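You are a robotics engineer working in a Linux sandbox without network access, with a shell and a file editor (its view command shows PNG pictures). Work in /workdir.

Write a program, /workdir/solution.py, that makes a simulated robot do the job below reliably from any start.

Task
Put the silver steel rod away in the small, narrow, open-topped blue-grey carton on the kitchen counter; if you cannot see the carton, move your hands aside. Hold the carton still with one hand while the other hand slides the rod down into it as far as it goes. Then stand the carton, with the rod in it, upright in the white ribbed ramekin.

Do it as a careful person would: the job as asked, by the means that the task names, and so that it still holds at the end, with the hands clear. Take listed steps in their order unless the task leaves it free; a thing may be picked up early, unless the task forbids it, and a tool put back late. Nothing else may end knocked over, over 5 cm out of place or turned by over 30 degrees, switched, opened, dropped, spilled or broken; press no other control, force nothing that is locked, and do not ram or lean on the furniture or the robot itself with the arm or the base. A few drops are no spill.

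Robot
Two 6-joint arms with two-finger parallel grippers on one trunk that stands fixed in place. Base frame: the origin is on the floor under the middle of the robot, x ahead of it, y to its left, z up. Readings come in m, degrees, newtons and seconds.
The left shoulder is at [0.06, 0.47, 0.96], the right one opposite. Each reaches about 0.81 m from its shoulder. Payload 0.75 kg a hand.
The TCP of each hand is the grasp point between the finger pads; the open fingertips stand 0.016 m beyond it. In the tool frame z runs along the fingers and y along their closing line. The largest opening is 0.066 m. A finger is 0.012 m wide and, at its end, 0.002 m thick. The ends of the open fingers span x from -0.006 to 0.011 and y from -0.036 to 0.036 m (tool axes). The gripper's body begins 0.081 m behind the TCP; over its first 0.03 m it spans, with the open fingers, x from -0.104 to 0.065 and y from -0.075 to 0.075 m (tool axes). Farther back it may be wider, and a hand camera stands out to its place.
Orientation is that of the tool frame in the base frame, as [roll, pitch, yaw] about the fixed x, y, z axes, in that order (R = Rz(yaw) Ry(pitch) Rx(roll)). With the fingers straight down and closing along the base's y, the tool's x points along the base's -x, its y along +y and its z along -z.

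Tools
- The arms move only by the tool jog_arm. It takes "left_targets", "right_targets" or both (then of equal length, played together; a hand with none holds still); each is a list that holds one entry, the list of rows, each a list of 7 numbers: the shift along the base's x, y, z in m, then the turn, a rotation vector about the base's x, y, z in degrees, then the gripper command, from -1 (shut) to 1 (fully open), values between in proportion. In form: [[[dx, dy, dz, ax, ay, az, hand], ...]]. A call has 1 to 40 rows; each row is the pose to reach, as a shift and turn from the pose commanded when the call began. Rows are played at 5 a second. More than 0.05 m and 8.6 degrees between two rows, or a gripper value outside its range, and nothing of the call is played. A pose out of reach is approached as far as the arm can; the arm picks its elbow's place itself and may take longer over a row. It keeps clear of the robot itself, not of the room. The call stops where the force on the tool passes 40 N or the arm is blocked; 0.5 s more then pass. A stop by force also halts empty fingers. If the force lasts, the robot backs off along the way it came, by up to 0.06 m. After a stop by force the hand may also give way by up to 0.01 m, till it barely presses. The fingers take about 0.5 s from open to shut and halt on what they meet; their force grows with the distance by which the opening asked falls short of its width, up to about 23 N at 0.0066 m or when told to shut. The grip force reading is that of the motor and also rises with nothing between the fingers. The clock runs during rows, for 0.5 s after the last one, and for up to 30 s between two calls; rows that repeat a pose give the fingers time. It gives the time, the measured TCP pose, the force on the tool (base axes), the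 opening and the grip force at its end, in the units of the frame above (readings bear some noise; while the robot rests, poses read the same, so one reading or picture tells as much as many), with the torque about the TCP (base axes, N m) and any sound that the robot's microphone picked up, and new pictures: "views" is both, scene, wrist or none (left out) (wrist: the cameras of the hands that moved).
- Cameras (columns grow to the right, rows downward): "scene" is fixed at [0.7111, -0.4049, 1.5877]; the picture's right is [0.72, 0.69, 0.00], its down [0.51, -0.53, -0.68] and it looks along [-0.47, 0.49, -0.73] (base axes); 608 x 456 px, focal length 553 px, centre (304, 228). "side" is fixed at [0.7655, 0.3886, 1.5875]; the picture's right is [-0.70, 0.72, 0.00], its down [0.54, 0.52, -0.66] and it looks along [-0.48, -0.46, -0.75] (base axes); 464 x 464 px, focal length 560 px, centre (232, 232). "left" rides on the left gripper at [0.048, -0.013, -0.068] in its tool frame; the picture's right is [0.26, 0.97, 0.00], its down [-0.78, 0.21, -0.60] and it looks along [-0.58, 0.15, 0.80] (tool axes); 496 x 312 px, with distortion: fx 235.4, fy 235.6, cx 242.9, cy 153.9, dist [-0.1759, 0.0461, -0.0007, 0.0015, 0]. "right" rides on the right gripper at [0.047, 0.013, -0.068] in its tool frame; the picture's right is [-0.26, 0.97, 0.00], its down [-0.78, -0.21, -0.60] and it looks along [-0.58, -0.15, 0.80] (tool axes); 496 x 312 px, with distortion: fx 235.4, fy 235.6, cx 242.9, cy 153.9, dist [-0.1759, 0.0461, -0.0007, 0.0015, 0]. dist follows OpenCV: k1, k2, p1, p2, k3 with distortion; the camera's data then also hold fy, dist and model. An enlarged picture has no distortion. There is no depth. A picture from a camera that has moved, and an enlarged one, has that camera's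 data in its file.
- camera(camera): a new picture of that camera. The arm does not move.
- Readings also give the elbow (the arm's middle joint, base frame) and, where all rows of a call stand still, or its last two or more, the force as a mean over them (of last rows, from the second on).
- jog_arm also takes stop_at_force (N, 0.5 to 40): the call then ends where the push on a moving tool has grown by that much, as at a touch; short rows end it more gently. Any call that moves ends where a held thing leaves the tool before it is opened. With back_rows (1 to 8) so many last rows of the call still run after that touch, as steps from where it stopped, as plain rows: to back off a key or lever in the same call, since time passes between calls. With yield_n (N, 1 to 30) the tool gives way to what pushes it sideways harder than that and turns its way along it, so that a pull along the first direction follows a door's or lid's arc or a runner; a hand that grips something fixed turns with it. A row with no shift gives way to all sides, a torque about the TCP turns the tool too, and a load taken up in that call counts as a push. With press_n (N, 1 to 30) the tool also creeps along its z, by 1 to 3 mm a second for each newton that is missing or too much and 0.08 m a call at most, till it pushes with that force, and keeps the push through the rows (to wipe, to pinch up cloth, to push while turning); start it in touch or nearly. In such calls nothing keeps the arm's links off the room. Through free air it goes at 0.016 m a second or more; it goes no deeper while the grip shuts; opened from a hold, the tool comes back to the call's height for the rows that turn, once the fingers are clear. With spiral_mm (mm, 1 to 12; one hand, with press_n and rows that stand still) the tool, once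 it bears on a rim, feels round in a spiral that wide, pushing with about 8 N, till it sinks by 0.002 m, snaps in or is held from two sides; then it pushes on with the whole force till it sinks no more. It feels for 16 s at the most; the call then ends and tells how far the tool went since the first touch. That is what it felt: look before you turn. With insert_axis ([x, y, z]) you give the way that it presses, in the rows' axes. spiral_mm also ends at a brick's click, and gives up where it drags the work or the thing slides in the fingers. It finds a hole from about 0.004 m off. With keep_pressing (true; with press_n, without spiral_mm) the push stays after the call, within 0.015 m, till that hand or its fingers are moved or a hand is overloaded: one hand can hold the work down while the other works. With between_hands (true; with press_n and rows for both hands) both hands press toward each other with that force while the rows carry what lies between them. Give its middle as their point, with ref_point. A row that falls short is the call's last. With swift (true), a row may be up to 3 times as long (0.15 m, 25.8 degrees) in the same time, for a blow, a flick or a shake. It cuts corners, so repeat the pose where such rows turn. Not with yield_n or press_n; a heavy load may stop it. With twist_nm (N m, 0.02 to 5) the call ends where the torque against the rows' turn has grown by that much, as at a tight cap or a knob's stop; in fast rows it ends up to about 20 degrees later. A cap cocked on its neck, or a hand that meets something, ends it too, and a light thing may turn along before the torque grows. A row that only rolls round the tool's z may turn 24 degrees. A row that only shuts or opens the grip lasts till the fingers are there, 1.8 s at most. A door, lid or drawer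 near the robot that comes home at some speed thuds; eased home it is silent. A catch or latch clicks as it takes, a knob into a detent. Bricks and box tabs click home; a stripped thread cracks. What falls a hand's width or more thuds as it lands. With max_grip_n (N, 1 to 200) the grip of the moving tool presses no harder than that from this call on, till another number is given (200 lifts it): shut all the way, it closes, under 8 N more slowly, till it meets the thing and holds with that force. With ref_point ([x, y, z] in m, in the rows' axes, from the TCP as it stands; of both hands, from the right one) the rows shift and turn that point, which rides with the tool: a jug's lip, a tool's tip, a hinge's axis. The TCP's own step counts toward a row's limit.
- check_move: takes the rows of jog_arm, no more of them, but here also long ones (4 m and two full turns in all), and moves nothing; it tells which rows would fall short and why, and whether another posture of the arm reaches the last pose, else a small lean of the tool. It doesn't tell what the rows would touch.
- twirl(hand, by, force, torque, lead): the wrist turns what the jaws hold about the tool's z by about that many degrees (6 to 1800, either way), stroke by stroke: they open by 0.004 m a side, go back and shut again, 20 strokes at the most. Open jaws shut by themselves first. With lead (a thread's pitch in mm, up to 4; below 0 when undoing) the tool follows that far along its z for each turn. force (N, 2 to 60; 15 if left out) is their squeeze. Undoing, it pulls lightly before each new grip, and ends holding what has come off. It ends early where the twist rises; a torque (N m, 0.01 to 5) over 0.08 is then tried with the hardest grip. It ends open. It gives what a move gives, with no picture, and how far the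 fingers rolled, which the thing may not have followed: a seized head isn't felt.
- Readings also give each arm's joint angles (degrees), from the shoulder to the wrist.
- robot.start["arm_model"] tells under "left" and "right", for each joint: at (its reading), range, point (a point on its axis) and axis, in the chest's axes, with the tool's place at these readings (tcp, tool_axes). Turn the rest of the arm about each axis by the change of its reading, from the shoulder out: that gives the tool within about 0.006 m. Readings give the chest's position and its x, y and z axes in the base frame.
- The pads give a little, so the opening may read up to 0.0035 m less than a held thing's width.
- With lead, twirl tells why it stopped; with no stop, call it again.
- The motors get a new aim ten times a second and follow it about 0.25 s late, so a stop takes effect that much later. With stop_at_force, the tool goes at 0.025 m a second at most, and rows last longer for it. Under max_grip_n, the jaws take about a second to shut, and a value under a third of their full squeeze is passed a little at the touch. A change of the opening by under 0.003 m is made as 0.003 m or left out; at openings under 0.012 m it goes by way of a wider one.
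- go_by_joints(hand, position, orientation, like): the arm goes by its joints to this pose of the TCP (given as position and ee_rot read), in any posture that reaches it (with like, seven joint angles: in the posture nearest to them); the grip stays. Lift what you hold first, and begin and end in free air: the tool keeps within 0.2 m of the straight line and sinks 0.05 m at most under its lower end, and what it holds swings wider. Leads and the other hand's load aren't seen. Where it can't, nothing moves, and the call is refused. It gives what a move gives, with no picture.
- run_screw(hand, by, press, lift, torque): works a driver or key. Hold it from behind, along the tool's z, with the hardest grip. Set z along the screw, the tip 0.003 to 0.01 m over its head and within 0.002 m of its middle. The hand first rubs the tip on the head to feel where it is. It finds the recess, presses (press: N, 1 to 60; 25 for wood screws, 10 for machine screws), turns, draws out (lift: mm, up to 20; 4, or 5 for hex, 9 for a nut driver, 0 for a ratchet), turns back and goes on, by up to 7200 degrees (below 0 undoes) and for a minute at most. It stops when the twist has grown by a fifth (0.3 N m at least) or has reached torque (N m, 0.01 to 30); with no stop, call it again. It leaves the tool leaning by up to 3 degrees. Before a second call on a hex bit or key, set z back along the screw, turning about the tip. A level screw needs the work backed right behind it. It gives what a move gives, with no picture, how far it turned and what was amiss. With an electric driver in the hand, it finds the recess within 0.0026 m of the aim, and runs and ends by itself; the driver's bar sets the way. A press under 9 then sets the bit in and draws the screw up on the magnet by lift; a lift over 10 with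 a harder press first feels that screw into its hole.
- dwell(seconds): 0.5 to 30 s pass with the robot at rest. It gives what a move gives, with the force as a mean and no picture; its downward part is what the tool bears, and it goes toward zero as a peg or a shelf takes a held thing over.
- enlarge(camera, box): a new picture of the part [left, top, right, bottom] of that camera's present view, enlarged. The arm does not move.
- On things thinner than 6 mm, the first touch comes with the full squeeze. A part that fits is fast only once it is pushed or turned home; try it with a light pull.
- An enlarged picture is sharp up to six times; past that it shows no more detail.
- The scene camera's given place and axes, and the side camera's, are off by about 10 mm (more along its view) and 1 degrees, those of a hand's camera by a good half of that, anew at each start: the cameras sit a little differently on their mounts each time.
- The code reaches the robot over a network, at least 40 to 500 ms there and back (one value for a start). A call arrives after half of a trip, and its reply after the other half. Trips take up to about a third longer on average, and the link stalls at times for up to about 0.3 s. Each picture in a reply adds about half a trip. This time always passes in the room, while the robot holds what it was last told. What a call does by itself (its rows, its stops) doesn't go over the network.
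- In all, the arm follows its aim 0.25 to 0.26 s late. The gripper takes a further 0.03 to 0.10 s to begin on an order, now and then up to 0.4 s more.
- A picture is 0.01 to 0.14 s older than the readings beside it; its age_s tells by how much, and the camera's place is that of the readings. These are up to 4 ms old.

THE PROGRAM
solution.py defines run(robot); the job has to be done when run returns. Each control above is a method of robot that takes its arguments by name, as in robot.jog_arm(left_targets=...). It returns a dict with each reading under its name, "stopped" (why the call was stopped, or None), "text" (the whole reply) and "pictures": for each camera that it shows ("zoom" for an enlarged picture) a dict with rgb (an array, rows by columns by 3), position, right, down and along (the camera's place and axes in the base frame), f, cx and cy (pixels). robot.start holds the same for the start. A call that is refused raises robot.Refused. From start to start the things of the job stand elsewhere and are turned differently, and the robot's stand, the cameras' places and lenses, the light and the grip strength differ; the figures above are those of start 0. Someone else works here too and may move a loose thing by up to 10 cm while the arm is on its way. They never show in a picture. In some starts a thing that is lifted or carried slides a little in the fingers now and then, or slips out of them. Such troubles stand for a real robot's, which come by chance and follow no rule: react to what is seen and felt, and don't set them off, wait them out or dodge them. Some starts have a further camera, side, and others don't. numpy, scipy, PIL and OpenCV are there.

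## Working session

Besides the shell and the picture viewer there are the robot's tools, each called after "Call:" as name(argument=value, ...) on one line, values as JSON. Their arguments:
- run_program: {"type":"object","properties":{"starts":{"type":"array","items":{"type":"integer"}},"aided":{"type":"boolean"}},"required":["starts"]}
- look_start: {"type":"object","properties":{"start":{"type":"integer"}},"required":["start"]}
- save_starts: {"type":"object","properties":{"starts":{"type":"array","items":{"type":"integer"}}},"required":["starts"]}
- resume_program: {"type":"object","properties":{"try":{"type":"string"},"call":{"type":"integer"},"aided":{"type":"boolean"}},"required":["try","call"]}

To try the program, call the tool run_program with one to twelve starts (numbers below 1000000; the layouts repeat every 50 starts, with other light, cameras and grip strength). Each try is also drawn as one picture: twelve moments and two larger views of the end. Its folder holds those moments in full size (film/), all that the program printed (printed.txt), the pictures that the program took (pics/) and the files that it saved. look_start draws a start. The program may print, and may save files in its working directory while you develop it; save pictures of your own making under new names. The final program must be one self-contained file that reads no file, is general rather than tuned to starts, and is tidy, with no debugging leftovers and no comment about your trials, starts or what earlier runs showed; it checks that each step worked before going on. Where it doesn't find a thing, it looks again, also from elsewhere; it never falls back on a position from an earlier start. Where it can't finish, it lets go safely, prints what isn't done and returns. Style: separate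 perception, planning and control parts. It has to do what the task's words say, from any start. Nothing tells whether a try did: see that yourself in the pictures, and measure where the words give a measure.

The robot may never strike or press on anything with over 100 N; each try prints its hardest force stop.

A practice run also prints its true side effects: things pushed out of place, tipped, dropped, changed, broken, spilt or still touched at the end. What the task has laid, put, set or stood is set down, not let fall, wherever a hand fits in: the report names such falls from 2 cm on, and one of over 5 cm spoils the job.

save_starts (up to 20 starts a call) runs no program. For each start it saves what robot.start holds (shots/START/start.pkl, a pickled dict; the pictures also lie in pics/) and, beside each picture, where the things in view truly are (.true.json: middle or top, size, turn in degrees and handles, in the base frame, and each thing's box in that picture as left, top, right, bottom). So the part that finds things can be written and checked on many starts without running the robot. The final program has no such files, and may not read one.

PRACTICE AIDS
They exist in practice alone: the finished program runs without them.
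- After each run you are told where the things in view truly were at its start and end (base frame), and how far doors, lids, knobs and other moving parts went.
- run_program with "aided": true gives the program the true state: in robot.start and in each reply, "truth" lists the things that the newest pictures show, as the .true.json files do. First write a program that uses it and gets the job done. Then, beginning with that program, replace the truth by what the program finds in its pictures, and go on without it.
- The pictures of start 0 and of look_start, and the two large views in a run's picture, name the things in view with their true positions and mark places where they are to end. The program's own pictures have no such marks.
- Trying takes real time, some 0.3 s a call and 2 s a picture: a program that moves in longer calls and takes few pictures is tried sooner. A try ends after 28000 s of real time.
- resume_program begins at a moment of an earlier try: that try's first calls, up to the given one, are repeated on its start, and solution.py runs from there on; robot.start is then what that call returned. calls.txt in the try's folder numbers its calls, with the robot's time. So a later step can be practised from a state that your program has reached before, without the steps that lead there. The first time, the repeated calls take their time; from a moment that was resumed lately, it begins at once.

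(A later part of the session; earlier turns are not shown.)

View /workdir/view/a.png

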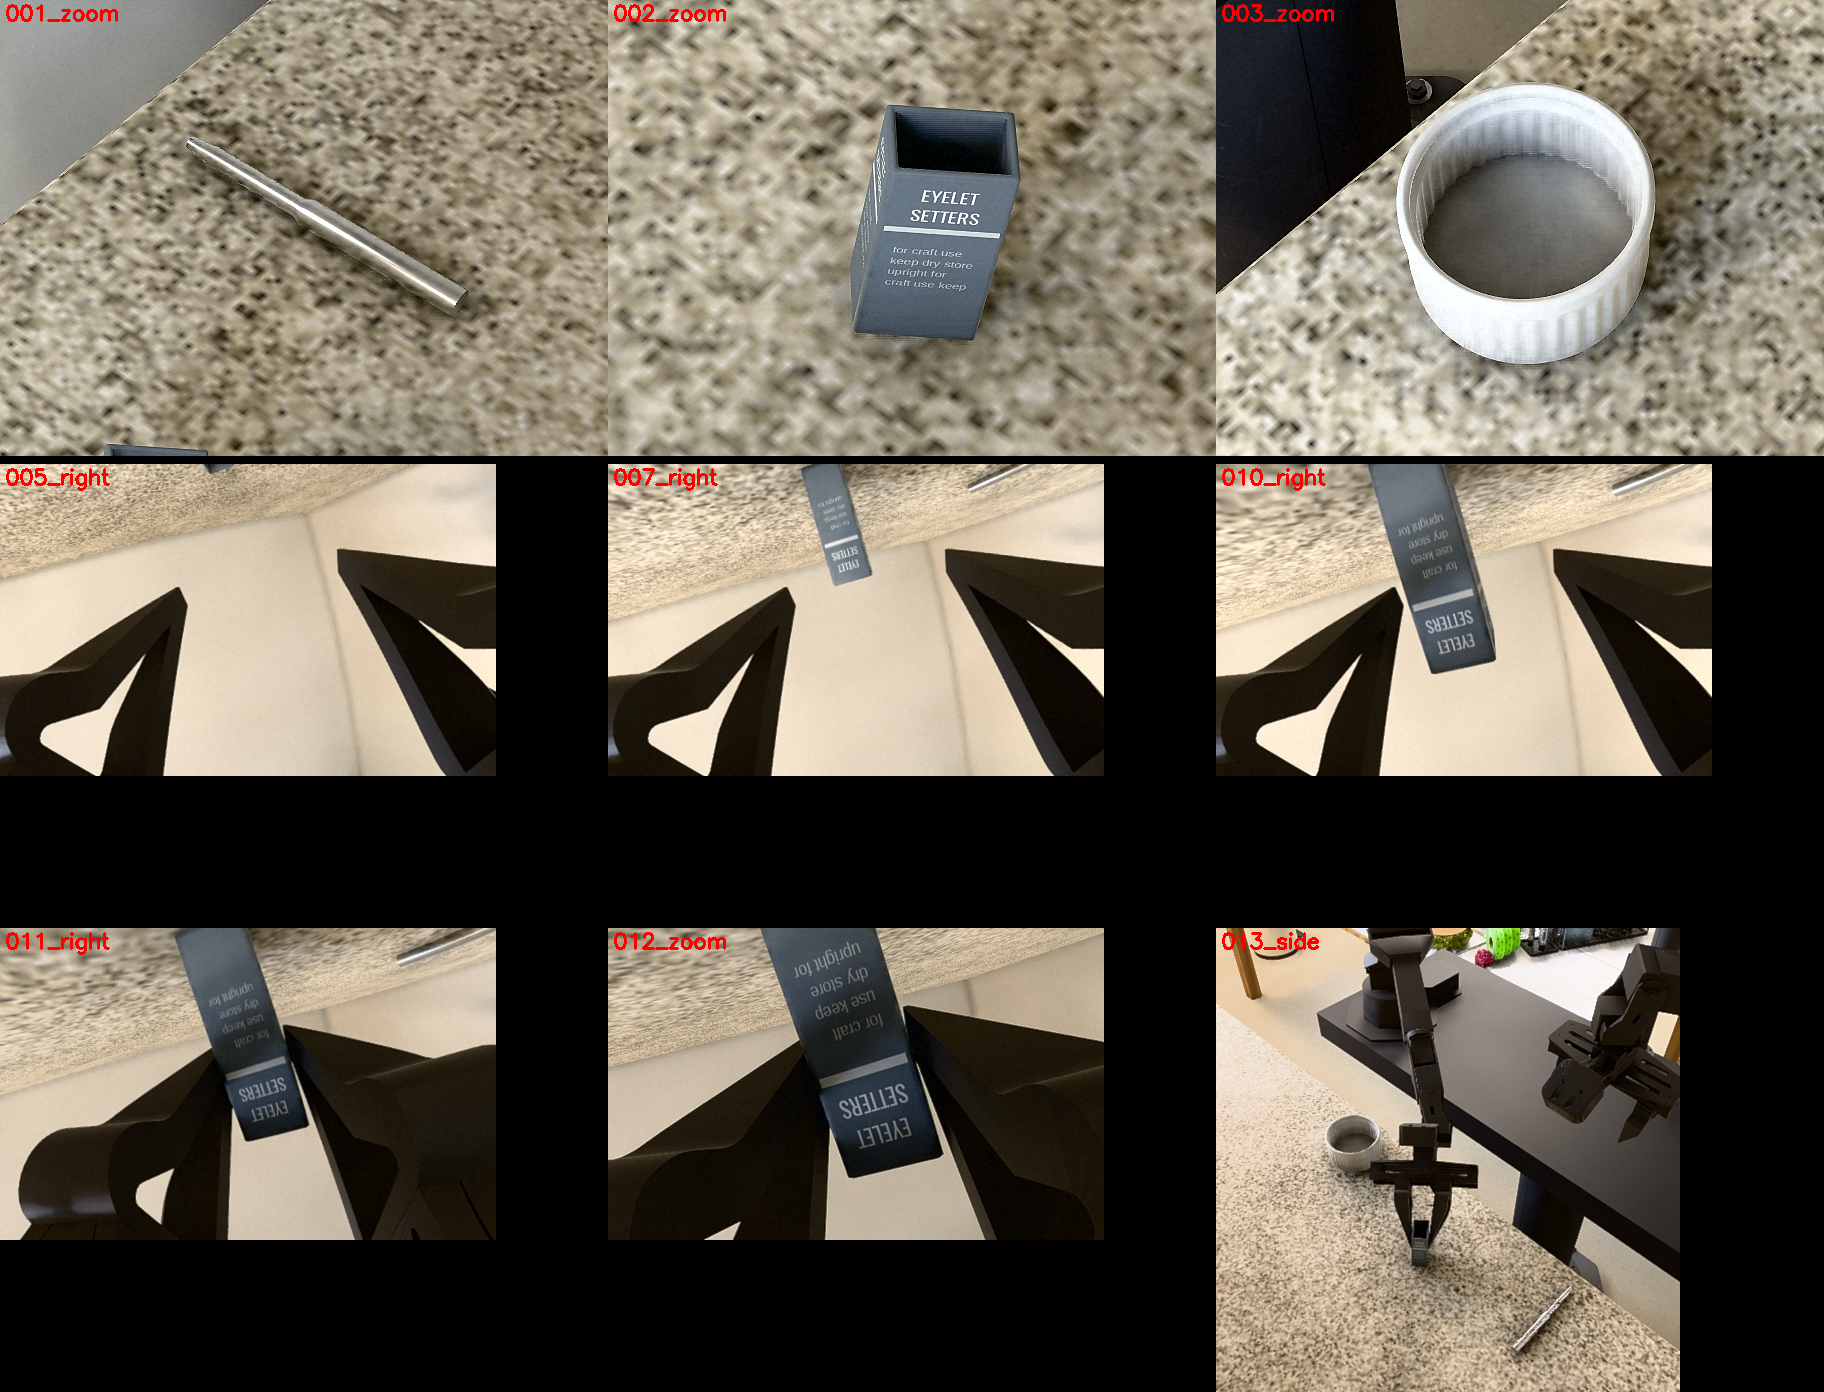

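```bash
cd /workdir; mkdir -p dev; cat > dev/reg.py <<'E'
import numpy as np, cv2
from scipy.spatial.transform import Rotation as Rot
from scipy.optimize import least_squares
Z=0.89
def rv(v): return Rot.from_rotvec(v).as_matrix()
class View:
    def __init__(s,p):
        s.rgb=p['rgb']; s.pos=np.array(p['position'],float)
        R=np.column_stack([p['right'],p['down'],p['along']]); u,_,vt=np.linalg.svd(R); s.R=u@vt
        s.K=np.array([[p['f'],0,p['cx']-.5],[0,p.get('fy',p['f']),p['cy']-.5],[0,0,1]]); s.dist=np.array(p.get('dist',np.zeros(5)),float)
        s.pos0,s.R0=s.pos.copy(),s.R.copy()
    def project(s,P):
        c=(np.asarray(P)-s.pos)@s.R; z=np.maximum(c[...,2],1e-3)
        x,y=c[...,0]/z,c[...,1]/z; r2=np.minimum(x*x+y*y,4); k1,k2,p1,p2,k3=s.dist
        g=1+k1*r2+k2*r2*r2
        xd=x*g+2*p1*x*y+p2*(r2+2*x*x); yd=y*g+p1*(r2+2*y*y)+2*p2*x*y
        return np.stack([s.K[0,0]*xd+s.K[0,2],s.K[1,1]*yd+s.K[1,2]],-1)
    def local(s,P):
        c=(np.asarray(P)-s.pos)@s.R; return c/np.linalg.norm(c,axis=-1,keepdims=True)
RES=0.001; X0,Y0,NX,NY=0.2,-0.65,750,1350
GX,GY=np.meshgrid(X0+RES*np.arange(NX),Y0+RES*np.arange(NY),indexing='ij')
G=np.stack([GX,GY,np.full_like(GX,Z)],-1).astype(np.float32)
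def top(v):
    uv=v.project(G).astype(np.float32)
    g=np.log(cv2.cvtColor(v.rgb,cv2.COLOR_RGB2GRAY).astype(np.float32)+10)
    t=cv2.remap(g,uv[...,0],uv[...,1],cv2.INTER_CUBIC)
    h,w=g.shape
    ok=(uv[...,0]>1)&(uv[...,0]<w-2)&(uv[...,1]>1)&(uv[...,1]<h-2)&(t>np.log(50))
    b=cv2.GaussianBlur(t,(0,0),1.2)-cv2.GaussianBlur(t,(0,0),4)
    b/=np.sqrt(cv2.GaussianBlur(b*b,(0,0),6))+0.01
    return b*ok,ok
def match(a,oka,b,okb,search,half=14,step=20,thr=0.5,cam=None,nmax=150):
    full=cv2.erode(oka.astype(np.uint8),np.ones((2*half+1,)*2,np.uint8),borderValue=0)
    m=half+search
    c=[(i,j) for i in range(m,NX-m,step) for j in range(m,NY-m,step) if full[i,j] and okb[i,j]]
    c.sort(key=lambda q:np.linalg.norm(G[q]-cam))
    out=[]
    for i,j in c[:nmax]:
        r=cv2.matchTemplate(b[i-m:i+m+1,j-m:j+m+1],a[i-half:i+half+1,j-half:j+half+1],cv2.TM_CCOEFF_NORMED)
        _,s,_,(x,y)=cv2.minMaxLoc(r)
        if s<thr or not(0<x<2*search and 0<y<2*search): continue
        dx=.5*(r[y,x-1]-r[y,x+1])/(r[y,x-1]-2*s+r[y,x+1]-1e-9); dy=.5*(r[y-1,x]-r[y+1,x])/(r[y-1,x]-2*s+r[y+1,x]-1e-9)
        out.append([*G[i,j],*(G[i,j]+RES*np.array([y+dy-search,x+dx-search,0])),s])
    return np.array(out).reshape(-1,7)
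def hit(pos,R,l):
    d=l@R.T; return pos+d*((Z-pos[2])/d[:,2])[:,None]
def register(v,mp,verbose=False,first=50):
    for search in (first,8,4):
        a,ok=top(v)
        m=match(a,ok,*mp,search,cam=v.pos,nmax=400 if search<10 else 200,thr=0.4)
        if len(m)<8: return None
        H,inl=cv2.findHomography(m[:,:2]*1000,m[:,3:5]*1000,cv2.RANSAC,2.5 if search>10 else 1.2,maxIters=5000)
        if H is None: return None
        n0=len(m); m=m[inl[:,0]>0]
        if len(m)<8: return None
        l=v.local(m[:,:3]); P=m[:,3:6]
        f=lambda x:np.r_[((hit(v.pos+x[:3],rv(x[3:])@v.R,l)-P)[:,:2]*1000).ravel(),x[:3]*20,x[3:]*5]
        r=least_squares(f,np.zeros(6),loss='soft_l1')
        v.pos=v.pos+r.x[:3]; v.R=rv(r.x[3:])@v.R
        if verbose: print(search,n0,len(m),np.median(m[:,6]).round(2),np.sqrt(np.mean(r.fun**2)).round(2))
    return l,P
def bundle(sc,views,ms):
    ls=[sc.local(P) for l,P in ms]
    allv=[sc]+views
    def f(x):
        x=x.reshape(-1,6); ps=[(v.pos+q[:3],rv(q[3:])@v.R) for v,q in zip(allv,x)]
        o=[]
        for k,(l,P) in enumerate(ms): o.append(((hit(*ps[k+1],l)-hit(*ps[0],ls[k]))[:,:2]/0.0005).ravel())
        for k,(v,(p,R)) in enumerate(zip(allv,ps)):
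            fixed=not v.dist.any()
            w=1 if fixed else np.sqrt(2/max(2,len(views)))
            o.append(w*(p-v.pos0)/(0.01 if fixed else 0.008)); o.append(w*Rot.from_matrix(R@v.R0.T).as_rotvec(degrees=True)/(0.7 if fixed else 3))
        return np.concatenate(o)
    r=least_squares(f,np.zeros(6*len(allv)),x_scale=0.01)
    for v,q in zip(allv,r.x.reshape(-1,6)): v.pos=v.pos+q[:3]; v.R=rv(q[3:])@v.R
    return np.sqrt(np.mean(r.fun**2))*0.5
def err(v): return np.round((v.pos-v.pos0)*1000,1),np.round(Rot.from_matrix(v.R@v.R0.T).as_rotvec(degrees=True),1)
E
cat > dev/t1.py <<'E'
import pickle,time,sys
from reg import *
for s in range(0,20):
    d=pickle.load(open(f'../shots/{s}/start.pkl','rb'))['pictures']
    sc=View(d['scene']); mp=top(sc); vs=[];ms=[];nm=[]
    t=time.time()
    for c in('left','right','side'):
        v=View(d[c]); m=register(v,mp,s==0)
        if m is not None: vs.append(v);ms.append(m);nm.append(c)
    e=bundle(sc,vs,ms)
    print(s,'rms %.2f t %.1f'%(e,time.time()-t),'scene',*err(sc),*[f'| {n} {len(m[0])} {err(v)[0]} {err(v)[1]}' for n,v,m in zip(nm,vs,ms)])
E
cd dev; python3 t1.py
```

```text
50 152 79 0.82 0.25
8 250 244 0.9 0.35
4 247 245 0.89 0.34
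50 158 75 0.83 0.33
8 206 198 0.86 0.29
4 205 202 0.87 0.3
50 196 187 0.95 0.13
8 331 330 0.95 0.19
4 328 326 0.96 0.16
0 rms 0.13 t 1.1 scene [-3.3  1.3 -7.2] [-0.  -0.4  0.3] | left 245 [-0.8  4.6  6. ] [-3.6  4.   2. ] | right 202 [ 1.5 -2.4  1.6] [ 0.8 -0.2 -2.3] | side 326 [ 2.6 -3.6 -8.3] [0.4 0.  0. ]
1 rms 0.14 t 1.1 scene [ 2.5 -2.4 -7.3] [ 0.4 -0.2  0.6] | left 237 [ 0.9 -0.4 -4.9] [-1.6  0.3  1.8] | right 264 [  0.1   4.6 -12.4] [-0.4 -1.   0. ] | side 315 [-3.5 -1.9 -1.9] [ 0.2  0.3 -0.2]
2 rms 0.12 t 1.1 scene [ -4.6  -4.2 -17.1] [ 0.1 -0.5 -0.4] | left 273 [-5.1  4.3  4.9] [-0.3  0.8  1.6] | right 381 [  0.8   1.1 -10.6] [-0.1 -1.3  3.7] | side 377 [ 9.1 -1.3  4.6] [-0.2  0.1 -0.3]
3 rms 0.12 t 1.1 scene [  1.3   3.2 -11.5] [0.  1.1 0.2] | left 388 [-3.6 -0.8 12.7] [-1.3  0.6  0.9] | right 329 [ 0.5 -2.9 -3.9] [ 0.2 -0.1 -2.6] | side 397 [ 2.   0.7 -6.1] [ 0.5 -0.7 -0.3]
4 rms 0.17 t 1.1 scene [5.9 4.1 1.4] [1.4 0.1 0.1] | left 374 [-4.3  5.1 -0.1] [-1.9  0.3 -0.4] | right 319 [ 5.6  2.7 -6.7] [-0.3 -2.4 -4.7] | side 308 [ -7.3 -12.2 -12. ] [-0.3 -0.3 -0.2]
5 rms 0.18 t 1.0 scene [ 5.6 -4.7 -5.1] [0.4 0.2 0.1] | left 348 [ 1.1  3.8 -1.5] [ 1.2  2.9 -3. ] | right 48 [-4.2  7.8 -3.9] [-4.3 -1.9 -5.7] | side 374 [ -2.4  -7.4 -13.2] [-0.1 -0.4  0.1]
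6 rms 0.16 t 1.1 scene [ -2.4 -14.1  -3.8] [-0.1 -0.5  0.7] | left 268 [4.3 0.4 2. ] [-1.5  1.5 -0.7] | right 320 [-3.6  5.8 -2.5] [ 0.5 -1.8 -4.6] | side 343 [ 1.6  7.6 -6.6] [ 0.   0.3 -0.3]
7 rms 0.15 t 1.2 scene [ 9.1  0.4 -6.4] [-0.2  0.6  0.2] | left 346 [  2.3  -1.8 -13.8] [-1.7 -0.9  2.9] | right 338 [-11.7  11.8  -2. ] [ 1.8 -3.3  0.6] | side 372 [  0.7 -10.9 -10.9] [-0.3 -0.1 -0.2]
8 rms 0.21 t 0.9 scene [-6.7  7.4 -0.9] [-0.2  0.4  0.6] | left 371 [ 5.8  1.8 -5.2] [-1.9  2.7 -3.2] | right 21 [-0.7 -1.9 -9.9] [-1.2  0.1  4.2] | side 265 [  1.4  -7.3 -11.2] [-0.5 -0.2 -0.6]
9 rms 0.17 t 1.1 scene [-8.   6.6 -1.7] [ 1.5 -1.   0.5] | left 310 [  7.4   3.5 -13.9] [-0.8 -0.5 -0.8] | right 247 [-0.5 -0.8  6.1] [ 0.   1.7 -0.9] | side 246 [ 0.8 -9.3 -4.5] [-0.1 -0.7  0. ]
10 rms 0.16 t 1.1 scene [-7.5 -7.9 -6.9] [ 0.7 -0.8 -0.2] | left 291 [  4.7   1.9 -11.5] [ 1.5 -1.5 -0.5] | right 313 [ 3.8  1.  -8.5] [-0.3 -1.2  2.1] | side 352 [-1.3  4.8  2.3] [-0.3  0.2  0.2]
11 rms 0.15 t 1.2 scene [4.  2.6 2.2] [-1.3 -0.2  0.2] | left 226 [ 5.5 -7.8 -4.1] [-3.8  0.7  2.7] | right 350 [-6.4 -2.6 -3.5] [1.5 1.4 6.4] | side 365 [ -3.1   8.2 -10.2] [-0.5  0.  -0.5]
12 rms 0.18 t 1.2 scene [  3.   -8.2 -16.1] [ 0.1 -0.5  0.3] | left 260 [2.2 0.5 1.4] [ 0.9  1.5 -0.9] | right 230 [-5.4 -3.   7.7] [-0.   1.7 -0.6] | side 339 [ 0.3 10.8 -6.8] [-0.2 -0.1 -0. ]
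13 rms 0.16 t 1.1 scene [-12.8  -3.9 -19.2] [ 0.2  0.1 -0.4] | left 302 [ 9.4  8.9 -5.4] [1.4 2.4 1. ] | right 296 [ 1.9  1.  -0.7] [-0.3 -1.6 -2.7] | side 344 [ 1.1 -6.5  2.8] [0.5 0.  0.5]
14 rms 0.14 t 1.2 scene [  6.6 -15.2  -8.1] [ 0.9 -0.   0.7] | left 244 [3.6 5.8 3. ] [ 1.3  0.6 -4. ] | right 238 [-2.5  3.2  2.9] [ 1.8  1.  -4.3] | side 364 [-7.7  5.9  1.2] [-0.   0.3  0.6]
15 rms 0.17 t 1.1 scene [ -1.4  12.2 -10.3] [ 0.1 -0.3 -0.1] | left 383 [ 0.8  3.6 -7.7] [ 2.4 -1.7 -1.5] | right 343 [ 1.2 -4.9  2.8] [0.1 1.8 0.3] | side 396 [ -0.6 -10.8  -6.2] [ 0.  -0.   0.2]
16 rms 0.11 t 1.0 scene [-2.9 -4.8  4.7] [ 0.  -0.5 -0.4] | left 44 [ 4.5  2.3 -5.9] [-1.8  2.6 -0.8] | right 299 [-0.2 -1.1 10.3] [0.5 3.1 1. ] | side 387 [ -1.7   3.6 -10.5] [0.2 0.2 0.4]
17 rms 0.16 t 1.1 scene [-0.5  4.8 -4.4] [ 0.   0.2 -0.2] | left 359 [3.9 2.8 0.8] [-1.3  2.8  0.2] | right 360 [-0.3  1.9 -3.5] [-2.1 -0.1 -1.9] | side 363 [ -3.2  -9.7 -11. ] [0.4 0.4 0.2]
18 rms 0.13 t 1.0 scene [-8.5  5.3 -7.5] [-0.2  0.4 -0.3] | left 127 [ 1.7  0.4 -6.8] [ 2.1 -0.7  0.8] | right 342 [ 5.5 -8.9 10.1] [1.2 3.1 3.7] | side 204 [ 0.9  3.5 -7.5] [-0.   0.6 -0.6]
19 rms 0.15 t 1.1 scene [4.3 3.  3.6] [-0.6 -0.1 -0.3] | left 310 [-3.1 -4.5 -6.1] [-1.2 -0.2  3.9] | right 298 [-6.   3.3 -5.9] [-2.  -2.4  2.4] | side 324 [  5.2  -1.7 -15.5] [-0.1  0.2  0.1]
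```

```bash
cd /workdir; cat > dev/kin.py <<'E'
import numpy as np
from scipy.spatial.transform import Rotation as Rot
SH={'left':np.array([0.06,0.47,0.96]),'right':np.array([0.06,-0.47,0.96])}
L1,L2,L3=0.3059,0.3,0.2
TG=np.array([[0,0,1.],[0,1,0],[-1,0,0]])
def rot(ax,a):
    c,s=np.cos(a),np.sin(a)
    return np.array({'x':[[1,0,0],[0,c,-s],[0,s,c]],'y':[[c,0,s],[0,1,0],[-s,0,c]],'z':[[c,-s,0],[s,c,0],[0,0,1]]}[ax])
def fk(h,q):
    A=rot('z',q[0]); U=A@rot('y',q[1]); F=U@rot('y',q[2]); G=F@rot('x',q[3])@rot('y',q[4])@rot('x',q[5])
    return SH[h]+L1*U[:,0]+L2*F[:,0]+L3*G[:,0], G@TG
def ik(h,p,R):
    w=p-L3*R[:,2]-SH[h]; d=np.linalg.norm(w)
    if d>L1+L2-1e-4: return None
    a=np.arctan2(w[1],w[0]); el=np.arcsin(w[2]/d)
    q1=-el-np.arccos((d*d+L1*L1-L2*L2)/(2*d*L1)); q2=np.arccos((d*d-L1*L1-L2*L2)/(2*L1*L2))
    M=(rot('z',a)@rot('y',q1+q2)).T@R@TG.T
    return np.array([a,q1,q2,np.arctan2(M[1,0],-M[2,0]),np.arccos(np.clip(M[0,0],-1,1)),np.arctan2(M[0,1],M[0,2])])
def pose(r,h):
    return np.array(r[h+'_position']), Rot.from_euler('xyz',r[h+'_ee_rot'],degrees=True).as_matrix()
def aim(head,pitch,roll=0):
    return rot('z',np.radians(head))@rot('y',np.radians(pitch))@rot('x',np.radians(roll))@TG
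class A:
    def __init__(s,robot): s.robot=robot; s.r=robot.start; s.log=[]; s.cmd={h:pose(s.r,h) for h in SH}; s.g={h:1 for h in SH}
    def rows(s,h,p,R,n=None):
        p0,R0=s.cmd[h]; q0=ik(h,p0,R0); q1=ik(h,np.array(p),R)
        for n in range(n or 1,41):
            ps=[fk(h,q0+(q1-q0)*k/n) for k in range(n+1)]
            if all(np.linalg.norm(a[0]-b[0])<0.035 and Rot.from_matrix(a[1]@b[1].T).magnitude()<0.13 for a,b in zip(ps,ps[1:])) and np.abs(q1-q0).max()/n<0.2: break
        return [[float(v) for v in [*(a-p0),*Rot.from_matrix(b@R0.T).as_rotvec(degrees=True),s.g[h]]] for a,b in ps[1:]]
    def go(s,tg,n=None,**kw):
        n=max(len(s.rows(h,*t,n)) for h,t in tg.items())
        s.r=s.robot.jog_arm(**{h+'_targets':[s.rows(h,*t,n)] for h,t in tg.items()},**kw)
        for h,(p,R) in tg.items():
            s.cmd[h]=(np.array(p),R); p1,R1=pose(s.r,h)
            print(h,'t',s.r['time_s'],'err',np.round((p1-p)*1000,1),np.round(Rot.from_matrix(R1@R.T).as_rotvec(degrees=True),1),s.r['stopped'],s.r[h+'_ft_force'],s.r[h+'_joint angles'],np.degrees(ik(h,p1,R1)).round(1))
        s.r['cmd']=dict(s.cmd)
        s.log.append(s.r)
        return s.r
E
cat dev/kin.py > solution.py; cat >> solution.py <<'E'
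import pickle
def run(robot):
    a=A(robot)
    park={'left':([0.3,0.47,1.15],aim(0,90)),'right':([0.3,-0.47,1.15],aim(0,90))}
    a.go(park,views='both'); a.log.append(robot.camera(camera='side'))
    rng=np.random.default_rng(1)
    for h,sg in (('left',-1),('right',1)):
        k=0
        while k<22:
            p=np.array([rng.uniform(.38,.58),-sg*rng.uniform(-0.05,0.25),rng.uniform(1.05,1.09)])
            R=aim(sg*rng.uniform(-20,110),rng.choice([90,75,60,45,35]))
            q=ik(h,p,R)
            if q is None or q[2]<0.5 or q[4]<0.35 or q[4]>2.1 or abs(q[3])>2.4 or abs(q[5])>2.8: continue
            if (p-0.2*R[:,2])[1]<-0.3: continue
            a.go({h:(p,R)},views='wrist'); k+=1
        a.go({h:park[h]})
    pickle.dump(a.log,open('log.pkl','wb'))
E
```

```text
(no output)
```

Call:
run_program(starts=[0,4,7])

```text
start 0: the program ran to its end; ended at 133 s after 48 calls; force stops 0; side effects: none; picture: runs/004_start0/film.png
truly, at the start (base frame, m): eyelet setter middle [0.44, 0.25, 0.895], turned -90.0 degrees; open eyelet setter carton middle [0.49, 0.061, 0.925], turned -141.0 degrees; eyelet setters carton top [0.49, 0.061, 0.894], turned -141.0 degrees; ramekin middle [0.422, -0.155, 0.913], turned 138.0 degrees
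truly, at the end (base frame, m): eyelet setter middle [0.44, 0.25, 0.895], turned -90.0 degrees; open eyelet setter carton middle [0.49, 0.061, 0.925], turned -141.0 degrees; eyelet setters carton top [0.49, 0.061, 0.894], turned -141.0 degrees; ramekin middle [0.422, -0.155, 0.913], turned 138.0 degrees
15.1]
right t 87.6 err [-2.3 -7.4 -0.4] [0.2 0.7 1.1] None [-7.1, -14.3, -5.0] [58.9, 14.9, 0.0, 78.8, -25.3, 47.9, 38.1] [ 58.9 -63.9  67.7 -25.3  47.8  38.2]
right t 89.6 err [  1.3   4.2 -12. ] [-0.8  0.9  1.3] None [8.4, 12.4, 0.5] [55.3, 7.2, 0.0, 99.2, -57.7, 60.2, 88.2] [ 55.3 -71.5  88.  -57.8  60.3  88.3]
right t 92.8 err [-3.  -3.7  0.8] [-0.2  0.8  0.3] None [-10.1, -14.8, -7.6] [54.7, 21.9, 0.0, 61.3, 0.4, 67.5, 0.3] [ 54.8 -57.   50.2   0.4  67.4   0.4]
right t 95.7 err [-0.2 -2.  -2. ] [-0.4  0.2  1.1] None [-6.1, -22.7, -6.0] [72.1, 37.1, 0.0, 50.2, -54.0, 82.7, 81.0] [ 72.1 -41.7  38.9 -54.   82.8  81. ]
right t 97.6 err [ -0.7   0.8 -20.6] [-1.6  1.5  0.5] None [13.9, 20.7, 3.8] [52.6, 31.6, 0.0, 58.1, -28.6, 56.6, 42.8] [ 52.6 -47.3  47.  -28.6  56.5  42.9]
right t 100.0 err [ 4.4  0.4 -2.5] [ 0.1  1.2 -0. ] None [9.3, 6.5, 0.8] [33.7, 11.7, 0.0, 71.5, 0.8, 97.8, 9.8] [ 33.6 -67.   60.2   0.8  97.9   9.8]
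right t 103.0 err [-2.5 -6.2 -0.5] [-0.7  2.   0.2] None [-12.8, -11.6, -6.1] [40.1, 21.8, 0.0, 64.2, 25.0, 78.1, -55.0] [ 40.1 -57.   53.   25.   78.2 -55. ]
right t 106.8 err [ 0.7  1.4 -4.3] [-0.5  0.9  0.5] None [10.7, 9.6, 5.7] [46.4, -2.0, 0.0, 95.2, -24.0, 69.5, 55.5] [ 46.4 -80.8  84.  -24.   69.5  55.6]
right t 109.6 err [-4.7 -4.1  1.2] [-0.1  1.3  0.6] None [-11.2, -9.1, -5.1] [44.2, 10.5, 0.0, 82.4, 11.4, 59.9, -21.7] [ 44.2 -68.3  71.2  11.5  59.9 -21.6]
right t 113.0 err [-2.4  0.3  0.4] [0.3 0.6 1. ] None [-15.8, -13.8, -7.6] [43.5, 28.2, 0.0, 55.2, -25.2, 81.3, 59.8] [ 43.5 -50.5  43.8 -25.2  81.5  59.8]
right t 116.0 err [ -0.1   0.8 -15.3] [-0.8  2.8  0.4] None [12.7, 10.9, 3.9] [37.3, 25.4, 0.0, 60.3, 10.5, 68.6, -19.0] [ 37.3 -53.5  49.1  10.5  68.6 -19.1]
right t 117.6 err [-0.1 -1.6  1.1] [0.7 0.8 0.5] None [-17.1, -14.8, -9.4] [37.7, 29.9, 0.0, 47.7, -0.4, 87.6, 5.3] [ 37.7 -48.9  36.6  -0.4  87.6   5.4]
right t 120.8 err [  3.9  -0.2 -16.8] [-1.5  2.5  1. ] None [15.6, 10.3, 2.7] [38.6, 17.8, 0.0, 80.0, 45.4, 47.2, -59.5] [ 38.6 -61.   68.9  45.5  47.1 -59.6]
right t 125.2 err [-2.1 -1.7  2.1] [0.4 0.3 0.7] None [-10.3, -14.8, -8.0] [50.1, 21.3, 0.0, 63.4, -26.6, 82.3, 65.1] [ 50.1 -57.4  52.1 -26.6  82.3  65.1]
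right t 127.9 err [-1.8 -2.2  3. ] [0.2 0.7 0.9] None [-0.4, -0.1, 3.6] [48.7, 27.3, 0.0, 65.1, -14.9, 34.4, 19.1] [ 48.7 -51.5  54.  -15.   34.3  19.2]
right t 132.8 err [ 3.7 -3.1  5.2] [ 1.   0.3 -0. ] None [8.7, 1.3, 5.0] [-1.6, -18.9, 0.0, 91.0, 1.1, 108.2, -1.3] [ -1.5 -97.6  79.8   1.  108.2  -1.2]

start 4: the program ran to its end; ended at 149 s after 48 calls; force stops 0; side effects: none; picture: runs/004_start4/film.png
truly, at the start (base frame, m): eyelet setter middle [0.39, 0.25, 0.895], turned -90.0 degrees; open eyelet setter carton middle [0.455, 0.079, 0.925], turned 51.0 degrees; eyelet setters carton top [0.455, 0.079, 0.894], turned 51.0 degrees; ramekin middle [0.504, -0.238, 0.913], turned 94.0 degrees
truly, at the end (base frame, m): eyelet setter middle [0.39, 0.25, 0.895], turned -90.0 degrees; open eyelet setter carton middle [0.455, 0.079, 0.925], turned 51.0 degrees; eyelet setters carton top [0.455, 0.079, 0.894], turned 51.0 degrees; ramekin middle [0.504, -0.238, 0.913], turned 94.0 degrees; tea towel middle [0.568, -0.7, 0.893], its own corners [[0.454, -0.867, 0.891], [0.459, -0.865, 0.893], [0.458, -0.858, 0.894], [0.458, -0.854, 0.896]], 27% lying open
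.1  16.1]
right t 98.4 err [-2.4 -4.  -2.1] [0.2 0.6 0.8] None [-8.3, -15.1, -6.4] [59.2, 15.6, 0.0, 78.3, -25.9, 48.0, 39.0] [ 59.2 -63.3  67.2 -25.9  48.   39.1]
right t 100.9 err [ 1.5  4.  -8. ] [-0.8  0.7  1.4] None [9.8, 13.0, 0.4] [55.3, 7.0, 0.0, 98.9, -57.6, 60.4, 87.7] [ 55.3 -71.8  87.7 -57.7  60.5  87.9]
right t 104.4 err [-4.  -2.9  0.4] [0.1 1.  0.1] None [-13.2, -17.1, -8.3] [54.8, 21.8, 0.0, 61.6, 0.5, 67.2, 0.6] [ 54.8 -57.1  50.4   0.5  67.1   0.7]
right t 107.8 err [-0.1 -3.2 -0.6] [-0.4  0.4  1.5] None [-6.8, -25.3, -6.9] [72.0, 36.6, 0.0, 50.7, -53.8, 82.4, 80.7] [ 72.  -42.3  39.6 -53.8  82.3  80.7]
right t 110.0 err [ -0.9   1.3 -20.4] [-1.6  1.3  0.5] None [15.1, 21.9, 4.8] [52.6, 31.6, 0.0, 58.2, -28.7, 56.5, 43.0] [ 52.7 -47.3  47.1 -28.9  56.4  43.1]
right t 112.8 err [ 3.8 -0.2 -5.5] [ 0.2  0.8 -0.1] None [14.2, 10.6, 6.0] [33.6, 11.2, 0.0, 72.7, 0.7, 96.7, 9.9] [ 33.7 -67.6  61.5   0.6  96.7  10. ]
right t 116.1 err [-1.2 -6.1  0.9] [-0.8  2.2  0.2] None [-14.1, -12.9, -6.1] [40.0, 22.3, 0.0, 63.3, 25.0, 78.9, -54.8] [ 40.  -56.5  51.9  25.1  79.  -54.8]
right t 120.2 err [ 1.1  0.4 -2.8] [-0.4  1.   0.5] None [9.9, 9.3, 4.8] [46.2, -2.1, 0.0, 94.9, -23.7, 69.8, 55.2] [ 46.2 -80.9  83.8 -23.8  69.7  55.3]
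right t 123.3 err [-3.5 -4.1  0.9] [-0.3  1.3  0.4] None [-11.3, -9.9, -5.7] [44.1, 10.8, 0.0, 82.0, 11.2, 60.2, -21.4] [ 44.2 -68.1  70.8  11.2  60.1 -21.3]
right t 127.1 err [-2.2 -1.2  1.3] [0.  0.1 1. ] None [-16.3, -16.9, -9.5] [43.5, 27.9, 0.0, 55.6, -25.7, 81.2, 59.9] [ 43.5 -50.9  44.4 -25.7  81.1  60. ]
right t 130.4 err [  2.    0.9 -17.1] [-0.9  2.5  0.3] None [16.9, 13.4, 5.1] [37.3, 25.7, 0.0, 60.1, 10.3, 68.3, -19.1] [ 37.3 -53.2  49.1  10.2  68.2 -19.1]
right t 132.4 err [-1.4 -2.5  1.1] [0.8 0.6 0.5] None [-19.7, -15.8, -12.6] [37.7, 29.2, 0.0, 49.1, -0.3, 86.9, 5.4] [ 37.7 -49.6  37.8  -0.3  86.9   5.4]
right t 135.9 err [  3.   -0.7 -15.1] [-1.4  2.4  1.1] None [16.7, 11.9, 4.1] [38.6, 17.5, 0.0, 80.2, 45.7, 47.1, -59.8] [ 38.6 -61.3  69.1  45.7  47.2 -59.8]
right t 140.7 err [-2.4 -2.1  0.9] [0.5 0.2 0.8] None [-12.7, -16.3, -8.4] [50.0, 21.0, 0.0, 64.1, -26.6, 81.7, 65.3] [ 50.1 -57.8  52.8 -26.7  81.7  65.3]
right t 143.6 err [-2.3 -1.7  3.4] [0.4 0.7 0.4] None [2.2, 4.3, 6.1] [48.9, 27.4, 0.0, 65.0, -15.6, 34.5, 20.1] [ 48.9 -51.5  54.  -15.8  34.3  20.3]
right t 148.8 err [ 2.7 -2.6  5.7] [1.  0.1 0.2] None [12.3, 1.1, 8.1] [-1.4, -19.1, 0.0, 91.2, 1.1, 108.2, -1.3] [ -1.4 -97.9  79.9   1.  108.1  -1.3]

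start 7: the program ran to its end; ended at 143 s after 48 calls; force stops 0; side effects: none; picture: runs/004_start7/film.png
truly, at the start (base frame, m): eyelet setter middle [0.39, 0.25, 0.895], turned -90.0 degrees; open eyelet setter carton middle [0.575, 0.121, 0.925], turned -73.0 degrees; eyelet setters carton top [0.575, 0.121, 0.894], turned -73.0 degrees; ramekin middle [0.562, -0.094, 0.913], turned -58.0 degrees
truly, at the end (base frame, m): eyelet setter middle [0.39, 0.25, 0.895], turned -90.0 degrees; open eyelet setter carton middle [0.575, 0.121, 0.925], turned -73.0 degrees; eyelet setters carton top [0.575, 0.121, 0.894], turned -73.0 degrees; ramekin middle [0.562, -0.094, 0.913], turned -58.0 degrees; tea towel middle [0.568, -0.7, 0.893], its own corners [[0.454, -0.867, 0.891], [0.459, -0.865, 0.893], [0.458, -0.858, 0.894], [0.458, -0.854, 0.896]], 27% lying open
5.7]
right t 94.8 err [-1.9 -4.4  1.2] [0.4 0.3 1. ] None [-6.9, -14.7, -4.7] [59.1, 15.3, 0.0, 78.2, -25.7, 48.0, 38.5] [ 59.1 -63.5  67.  -25.8  47.9  38.7]
right t 97.0 err [-0.   3.6 -7.6] [-0.8  0.9  1.2] None [9.3, 13.6, -0.2] [55.4, 6.8, 0.0, 98.9, -57.3, 60.8, 87.6] [ 55.5 -71.9  87.7 -57.4  60.9  87.7]
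right t 100.5 err [-1.2 -2.8  2.2] [0.2 0.7 0.1] None [-11.7, -15.9, -8.5] [54.6, 22.0, 0.0, 61.0, 0.5, 67.3, 0.4] [ 54.6 -56.8  49.8   0.5  67.2   0.4]
right t 103.7 err [-1.9 -2.3  1. ] [-0.2  0.3  1.2] None [-6.4, -24.2, -6.3] [72.2, 36.7, 0.0, 50.2, -53.8, 82.9, 80.8] [ 72.3 -42.1  39.  -53.9  82.9  80.8]
right t 105.7 err [  0.2   2.  -21.4] [-1.6  1.6  0.4] None [15.7, 21.7, 3.6] [52.6, 32.0, 0.0, 57.5, -28.5, 56.8, 42.8] [ 52.6 -46.8  46.4 -28.4  56.7  42.8]
right t 108.3 err [ 3.9  2.6 -5. ] [ 0.   1.  -0.1] None [14.9, 10.6, 5.6] [34.0, 11.8, 0.0, 71.9, 0.6, 97.2, 10.2] [ 34.  -67.   60.7   0.6  97.2  10.3]
right t 111.5 err [-1.8 -5.5  2.2] [-0.7  1.7  0.2] None [-13.5, -13.0, -4.9] [40.2, 21.9, 0.0, 63.6, 24.8, 78.4, -54.8] [ 40.2 -56.8  52.2  24.8  78.5 -54.8]
right t 115.5 err [ 0.1  0.9 -5.7] [-0.4  1.   0.5] None [12.4, 10.6, 4.1] [46.3, -2.1, 0.0, 95.5, -23.9, 69.3, 55.5] [ 46.4 -80.9  84.3 -24.   69.3  55.7]
right t 118.5 err [-2.9 -5.7  2.7] [-0.   1.2  0.3] None [-11.6, -10.3, -4.2] [44.0, 10.4, 0.0, 82.2, 11.3, 60.0, -21.4] [ 43.9 -68.4  71.   11.4  60.  -21.5]
right t 122.1 err [-3.6 -0.5  1.3] [0.6 0.  1.3] None [-16.7, -15.1, -8.7] [43.6, 27.4, 0.0, 56.5, -25.4, 80.4, 60.1] [ 43.5 -51.5  45.3 -25.4  80.4  60.1]
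right t 125.3 err [  0.9   0.5 -17.9] [-0.9  3.2  0.5] None [21.3, 16.4, 5.2] [37.1, 25.7, 0.0, 60.1, 10.7, 68.8, -19.4] [ 37.1 -53.1  48.9  10.7  68.8 -19.3]
right t 127.2 err [-0.4 -2.3  3.7] [0.8 0.6 0.5] None [-18.9, -15.0, -9.9] [37.6, 29.6, 0.0, 47.8, -0.3, 87.7, 5.3] [ 37.6 -49.2  36.5  -0.3  87.7   5.4]
right t 130.6 err [  4.    0.1 -17.2] [-1.6  2.8  1.1] None [16.5, 11.9, 1.7] [38.6, 18.0, 0.0, 79.8, 45.5, 47.5, -59.4] [ 38.5 -60.8  68.6  45.5  47.5 -59.4]
right t 135.3 err [-1.9 -2.9  2.6] [0.4 0.  0.7] None [-4.7, -8.1, -2.1] [50.0, 21.1, 0.0, 63.7, -26.8, 82.0, 65.3] [ 50.1 -57.8  52.6 -26.9  82.   65.3]
right t 138.3 err [-2.3 -1.1  4.6] [0.5 0.3 0.7] None [-0.8, 1.5, 4.8] [48.9, 27.3, 0.0, 65.2, -15.6, 34.0, 19.8] [ 48.9 -51.6  54.  -15.8  34.1  20. ]
right t 143.3 err [ 4.1 -0.5  2.2] [ 1.2  0.5 -0. ] None [11.1, 0.6, 7.2] [-1.1, -18.9, 0.0, 91.6, 1.2, 107.8, -0.8] [ -1.1 -97.6  80.4   1.2 107.8  -0.7]
```

```bash
cd /workdir/dev; python3 - <<'E'
import re
s=open('reg.py').read()
s=s.replace("o.append(((hit(*ps[k+1],l)-hit(*ps[0],ls[k]))[:,:2]/0.0005).ravel())","o.append(((hit(*ps[k+1],l)-hit(*ps[0],ls[k]))[::3,:2]/0.0005*(sc.pos0[2]-Z)/(ps[0][0][2]-Z)).ravel())")
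open('reg.py','w').write(s)
E
cat > t2.py <<'E'
import pickle,time,sys
from reg import *
from kin import *
np.set_printoptions(suppress=True,linewidth=200)
for s in (0,4,7):
    log=pickle.load(open(f'../runs/004_start{s}/log.pkl','rb'))
    sc=View(log[0]['pictures']['scene']); mp=top(sc)
    side=View(log[1]['pictures']['side']); vs=[side];ms=[register(side,mp)];rec=[None]
    prev=log[0]['cmd']
    for r in log[2:]:
        for h in ('left','right'):
            if h in r.get('pictures',{}):
                v=View(r['pictures'][h]); m=register(v,mp)
                q=ik(h,*pose(r,h)); qc=ik(h,*r['cmd'][h]); qp=ik(h,*prev[h])
                if s==0: print(h,np.degrees(qc).round(0),'move',np.degrees(qc-qp).round(0),'lag',np.degrees(q-qc).round(1),None if m is None else len(m[0]))
                if m is not None and len(m[0])>25: vs.append(v);ms.append(m);rec.append((h,q,qc,qp,pose(r,h)))
        prev=r['cmd']
    e=bundle(sc,vs,ms); print(s,e,err(sc),err(side),len(vs))
    pickle.dump([(r,v.pos0,v.R0,v.pos,v.R) for r,v in zip(rec[1:],vs[1:])],open(f'e{s}.pkl','wb'))
E
time python3 t2.py
```

```text
left [-23. -55.  48. -15.  94.  79.] move [-23.  44. -34. -15. -13.  79.] lag [ 0.4  0.7 -0.8 -0.4  2.4 -0.4] 257
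left [-32. -63.  58.  -5.  81.  20.] move [ -9.  -8.  10.  10. -13. -59.] lag [ 0.8  1.7 -0.2 -1.4  0.6  1. ] 259
left [-48. -81.  85.  14.  60. -29.] move [-16. -18.  27.  19. -21. -49.] lag [ 0.9  0.8  0.3 -1.4 -0.2  1.5] 335
left [-50. -69.  79.  20.  39. -28.] move [ -2.  12.  -6.   6. -21.   1.] lag [ 0.4 -0.7  1.3 -1.2  0.1  0.9] 211
left [-57. -50.  39.  20.  78. -41.] move [ -8.  19. -40.  -0.  40. -13.] lag [ 0.2 -0.7  1.6 -0.4 -1.   0.4] 271
left [-19. -54.  45. -16.  73.  33.] move [ 38.  -4.   6. -35.  -5.  74.] lag [ 0.3  2.4 -2.3 -0.6  1.7 -0.2] 186
left [-59. -61.  59.  28.  83. -72.] move [ -40.   -8.   14.   44.    9. -105.] lag [ 0.1  1.1  0.5 -0.  -0.6  0.5] 369
left [-22. -41.  33. -41.  80.  68.] move [ 37.  20. -26. -70.  -3. 140.] lag [ 0.3  1.2 -1.6 -0.4  1.8 -1.1] 109
left [-49. -51.  40.  23.  81. -49.] move [ -26.  -10.    6.   64.    1. -117.] lag [ 0.4  1.4  0.9 -0.8 -1.2  0.4] 251
left [-15. -58.  68. -56.  68.  86.] move [ 33.  -8.  28. -78. -14. 135.] lag [-0.   2.8 -2.2  0.7  2.1 -1.7] 120
left [-42. -51.  51. -47.  58.  64.] move [-27.   7. -17.   9.  -9. -22.] lag [ 0.7  0.3  0.6 -1.1  1.2  0.7] None
left [-40. -60.  71. -38.  32.  48.] move [  2.  -9.  20.   9. -26. -16.] lag [ 0.5  2.6 -0.8 -2.   1.6  2. ] 83
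left [-38. -69.  77.  30.  45. -44.] move [  3.  -9.   6.  68.  13. -92.] lag [ 0.3  1.3  0.5 -1.6 -1.1  1.5] 131
left [-20. -70.  80. -25.  41.  36.] move [ 18.  -1.   3. -55.  -4.  80.] lag [ 0.4  1.8 -0.6 -0.9  1.2  1. ] 143
left [-18. -57.  54. -36.  64.  56.] move [  2.  13. -25. -11.  23.  20.] lag [ 0.3  0.1  0.4 -0.5  1.   0.2] 114
left [-33. -63.  60. -12.  85.  55.] move [-15.  -7.   5.  24.  21.  -1.] lag [ 0.8  2.5 -1.8 -1.4  1.6  0.2] 236
left [-50. -40.  29.  32.  69. -47.] move [ -17.   23.  -30.   44.  -16. -103.] lag [ 0.4 -1.5  3.1 -0.8 -1.1  0.6] 116
left [-34. -67.  66. -12.  63.  25.] move [ 16. -26.  37. -44.  -6.  72.] lag [ 0.1  1.7  0.  -0.7  0.5  0.2] 210
left [-46. -57.  64.  28.  33. -35.] move [-12.   9.  -2.  41. -30. -60.] lag [ 0.5 -0.9  1.6 -1.3 -0.3  1.4] 68
left [-63. -58.  62.  35.  55. -54.] move [-17.  -1.  -2.   7.  22. -19.] lag [ 0.2  0.5  1.7 -0.2 -1.2  0.2] 235
left [-22. -56.  45. -13.  94.  59.] move [ 40.   2. -17. -48.  38. 113.] lag [ 0.1  0.8 -1.1 -0.6  1.7 -0.5] 263
left [-58. -62.  61.  27.  76. -64.] move [ -36.   -5.   16.   40.  -18. -123.] lag [ 0.1  1.7 -0.1 -0.2 -0.1  0.7] 332
right [ 38. -85.  90. -12.  57.  23.] move [ 38.  13.   8. -12. -50.  23.] lag [-0.5 -0.9 -0.8  1.7  1.5 -1.7] 158
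right [ 30. -63.  58.  15.  92. -76.] move [  -8.   23.  -33.   26.   35. -100.] lag [-0.4  0.9 -1.8  0.7  2.8  0.4] 237
right [ 44. -75.  85. -17.  38.  23.] move [ 14. -13.  27. -31. -54.  99.] lag [-0.9  0.8  0.   2.9  0.5 -3. ] 231
right [ 56. -69.  65. -20.  70.  42.] move [ 13.   7. -20.  -3.  33.  19.] lag [-0.7 -1.5  2.4  1.  -1.8 -1.1] 277
right [ 30. -62.  57.   0.  96. -60.] move [ -26.    6.   -8.   20.   25. -102.] lag [-0.3  0.5 -1.1  1.   1.9 -0. ] 294
right [ 35. -77.  91. -16.  23.  19.] move [  5. -15.  34. -16. -73.  79.] lag [-0.9  1.2 -0.5  4.4  0.9 -4.8] 71
right [ 53. -77.  87. -13.  36.  18.] move [18.  1. -4.  3. 14. -1.] lag [-1.1  0.1  0.5  3.   0.3 -3.2] 330
right [ 60. -62.  65. -27.  49.  40.] move [  7.  15. -21. -14.  13.  22.] lag [-0.8 -1.7  2.3  1.9 -1.2 -2. ] 316
right [ 55. -73.  87. -58.  62.  89.] move [ -4. -10.  22. -31.  13.  49.] lag [-0.1  1.1  0.5  0.2 -1.4 -0.6] None
right [ 55. -56.  50.  -0.  67.   1.] move [ -0.  16. -38.  57.   5. -88.] lag [-0.2 -0.7  0.7  0.8  0.6 -0.5] 316
right [ 72. -40.  36. -54.  84.  81.] move [ 17.  16. -13. -54.  17.  80.] lag [-0.1 -1.3  2.5  0.2 -1.4 -0. ] 122
right [ 53. -48.  46. -29.  57.  43.] move [-20.  -8.  10.  25. -27. -38.] lag [-0.   1.2  1.   0.5 -0.3 -0.5] 148
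right [ 34. -69.  62.  -0.  97.  10.] move [-18. -20.  16.  29.  40. -33.] lag [-0.7  1.5 -1.6  0.8  1.1 -0.6] 169
right [ 41. -57.  53.  24.  76. -55.] move [  6.  12.  -9.  24. -21. -66.] lag [-0.7  0.1 -0.2  0.8  2.2  0.2] 292
right [ 47. -82.  84. -25.  69.  57.] move [  6. -25.  31. -49.  -7. 112.] lag [-0.2  0.7 -0.3  0.7  0.2 -1. ] 107
right [ 45. -68.  71.  10.  58. -21.] move [ -2.  14. -14.  35. -11. -77.] lag [-0.5 -0.6  0.4  1.3  1.4 -1. ] 289
right [ 44. -50.  43. -26.  82.  61.] move [ -1.  18. -28. -36.  23.  81.] lag [-0.1 -0.6  0.7  0.8 -0.4 -1. ] 29
right [ 38. -55.  50.   9.  67. -19.] move [ -6.  -5.   7.  35. -15. -79.] lag [-0.4  2.  -0.9  1.3  1.8 -0.4] 269
right [ 38. -49.  37.  -2.  87.   6.] move [  1.   7. -13. -11.  20.  25.] lag [-0.6 -0.  -0.2  1.3  0.4 -0.9] 164
right [ 39. -63.  70.  45.  45. -60.] move [  1. -15.  33.  47. -43. -66.] lag [-0.7  2.4 -1.4 -0.   2.6  0.2] 287
right [ 50. -57.  51. -27.  83.  66.] move [ 11.   7. -19. -73.  38. 126.] lag [-0.2 -0.9  0.8  0.7 -0.4 -0.8] 100
right [ 49. -51.  54. -18.  34.  22.] move [ -1.   6.   2.  10. -49. -44.] lag [-0.5 -0.7  0.3  2.8  0.2 -2.7] 66
0 0.19291482759806475 (array([-3.7, -2.7, -3.3]), array([-0. , -0.4,  0.3])) (array([ 2.3, -2.9, -4.2]), array([0.3, 0. , 0. ])) 43
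4 0.2332176148650844 (array([ 7.8, -0.7,  7.9]), array([1.4, 0. , 0.1])) (array([-5.2, -9.6, -3.1]), array([-0.3, -0.3, -0.2])) 44
7 0.2501749926971638 (array([ 9.8, -2.8,  1.5]), array([-0.2,  0.6,  0.2])) (array([ 1.8, -3.4, -1.2]), array([-0.3, -0.1, -0.2])) 43
real	1m7.163s
user	1m10.149s
sys	0m3.993s
```

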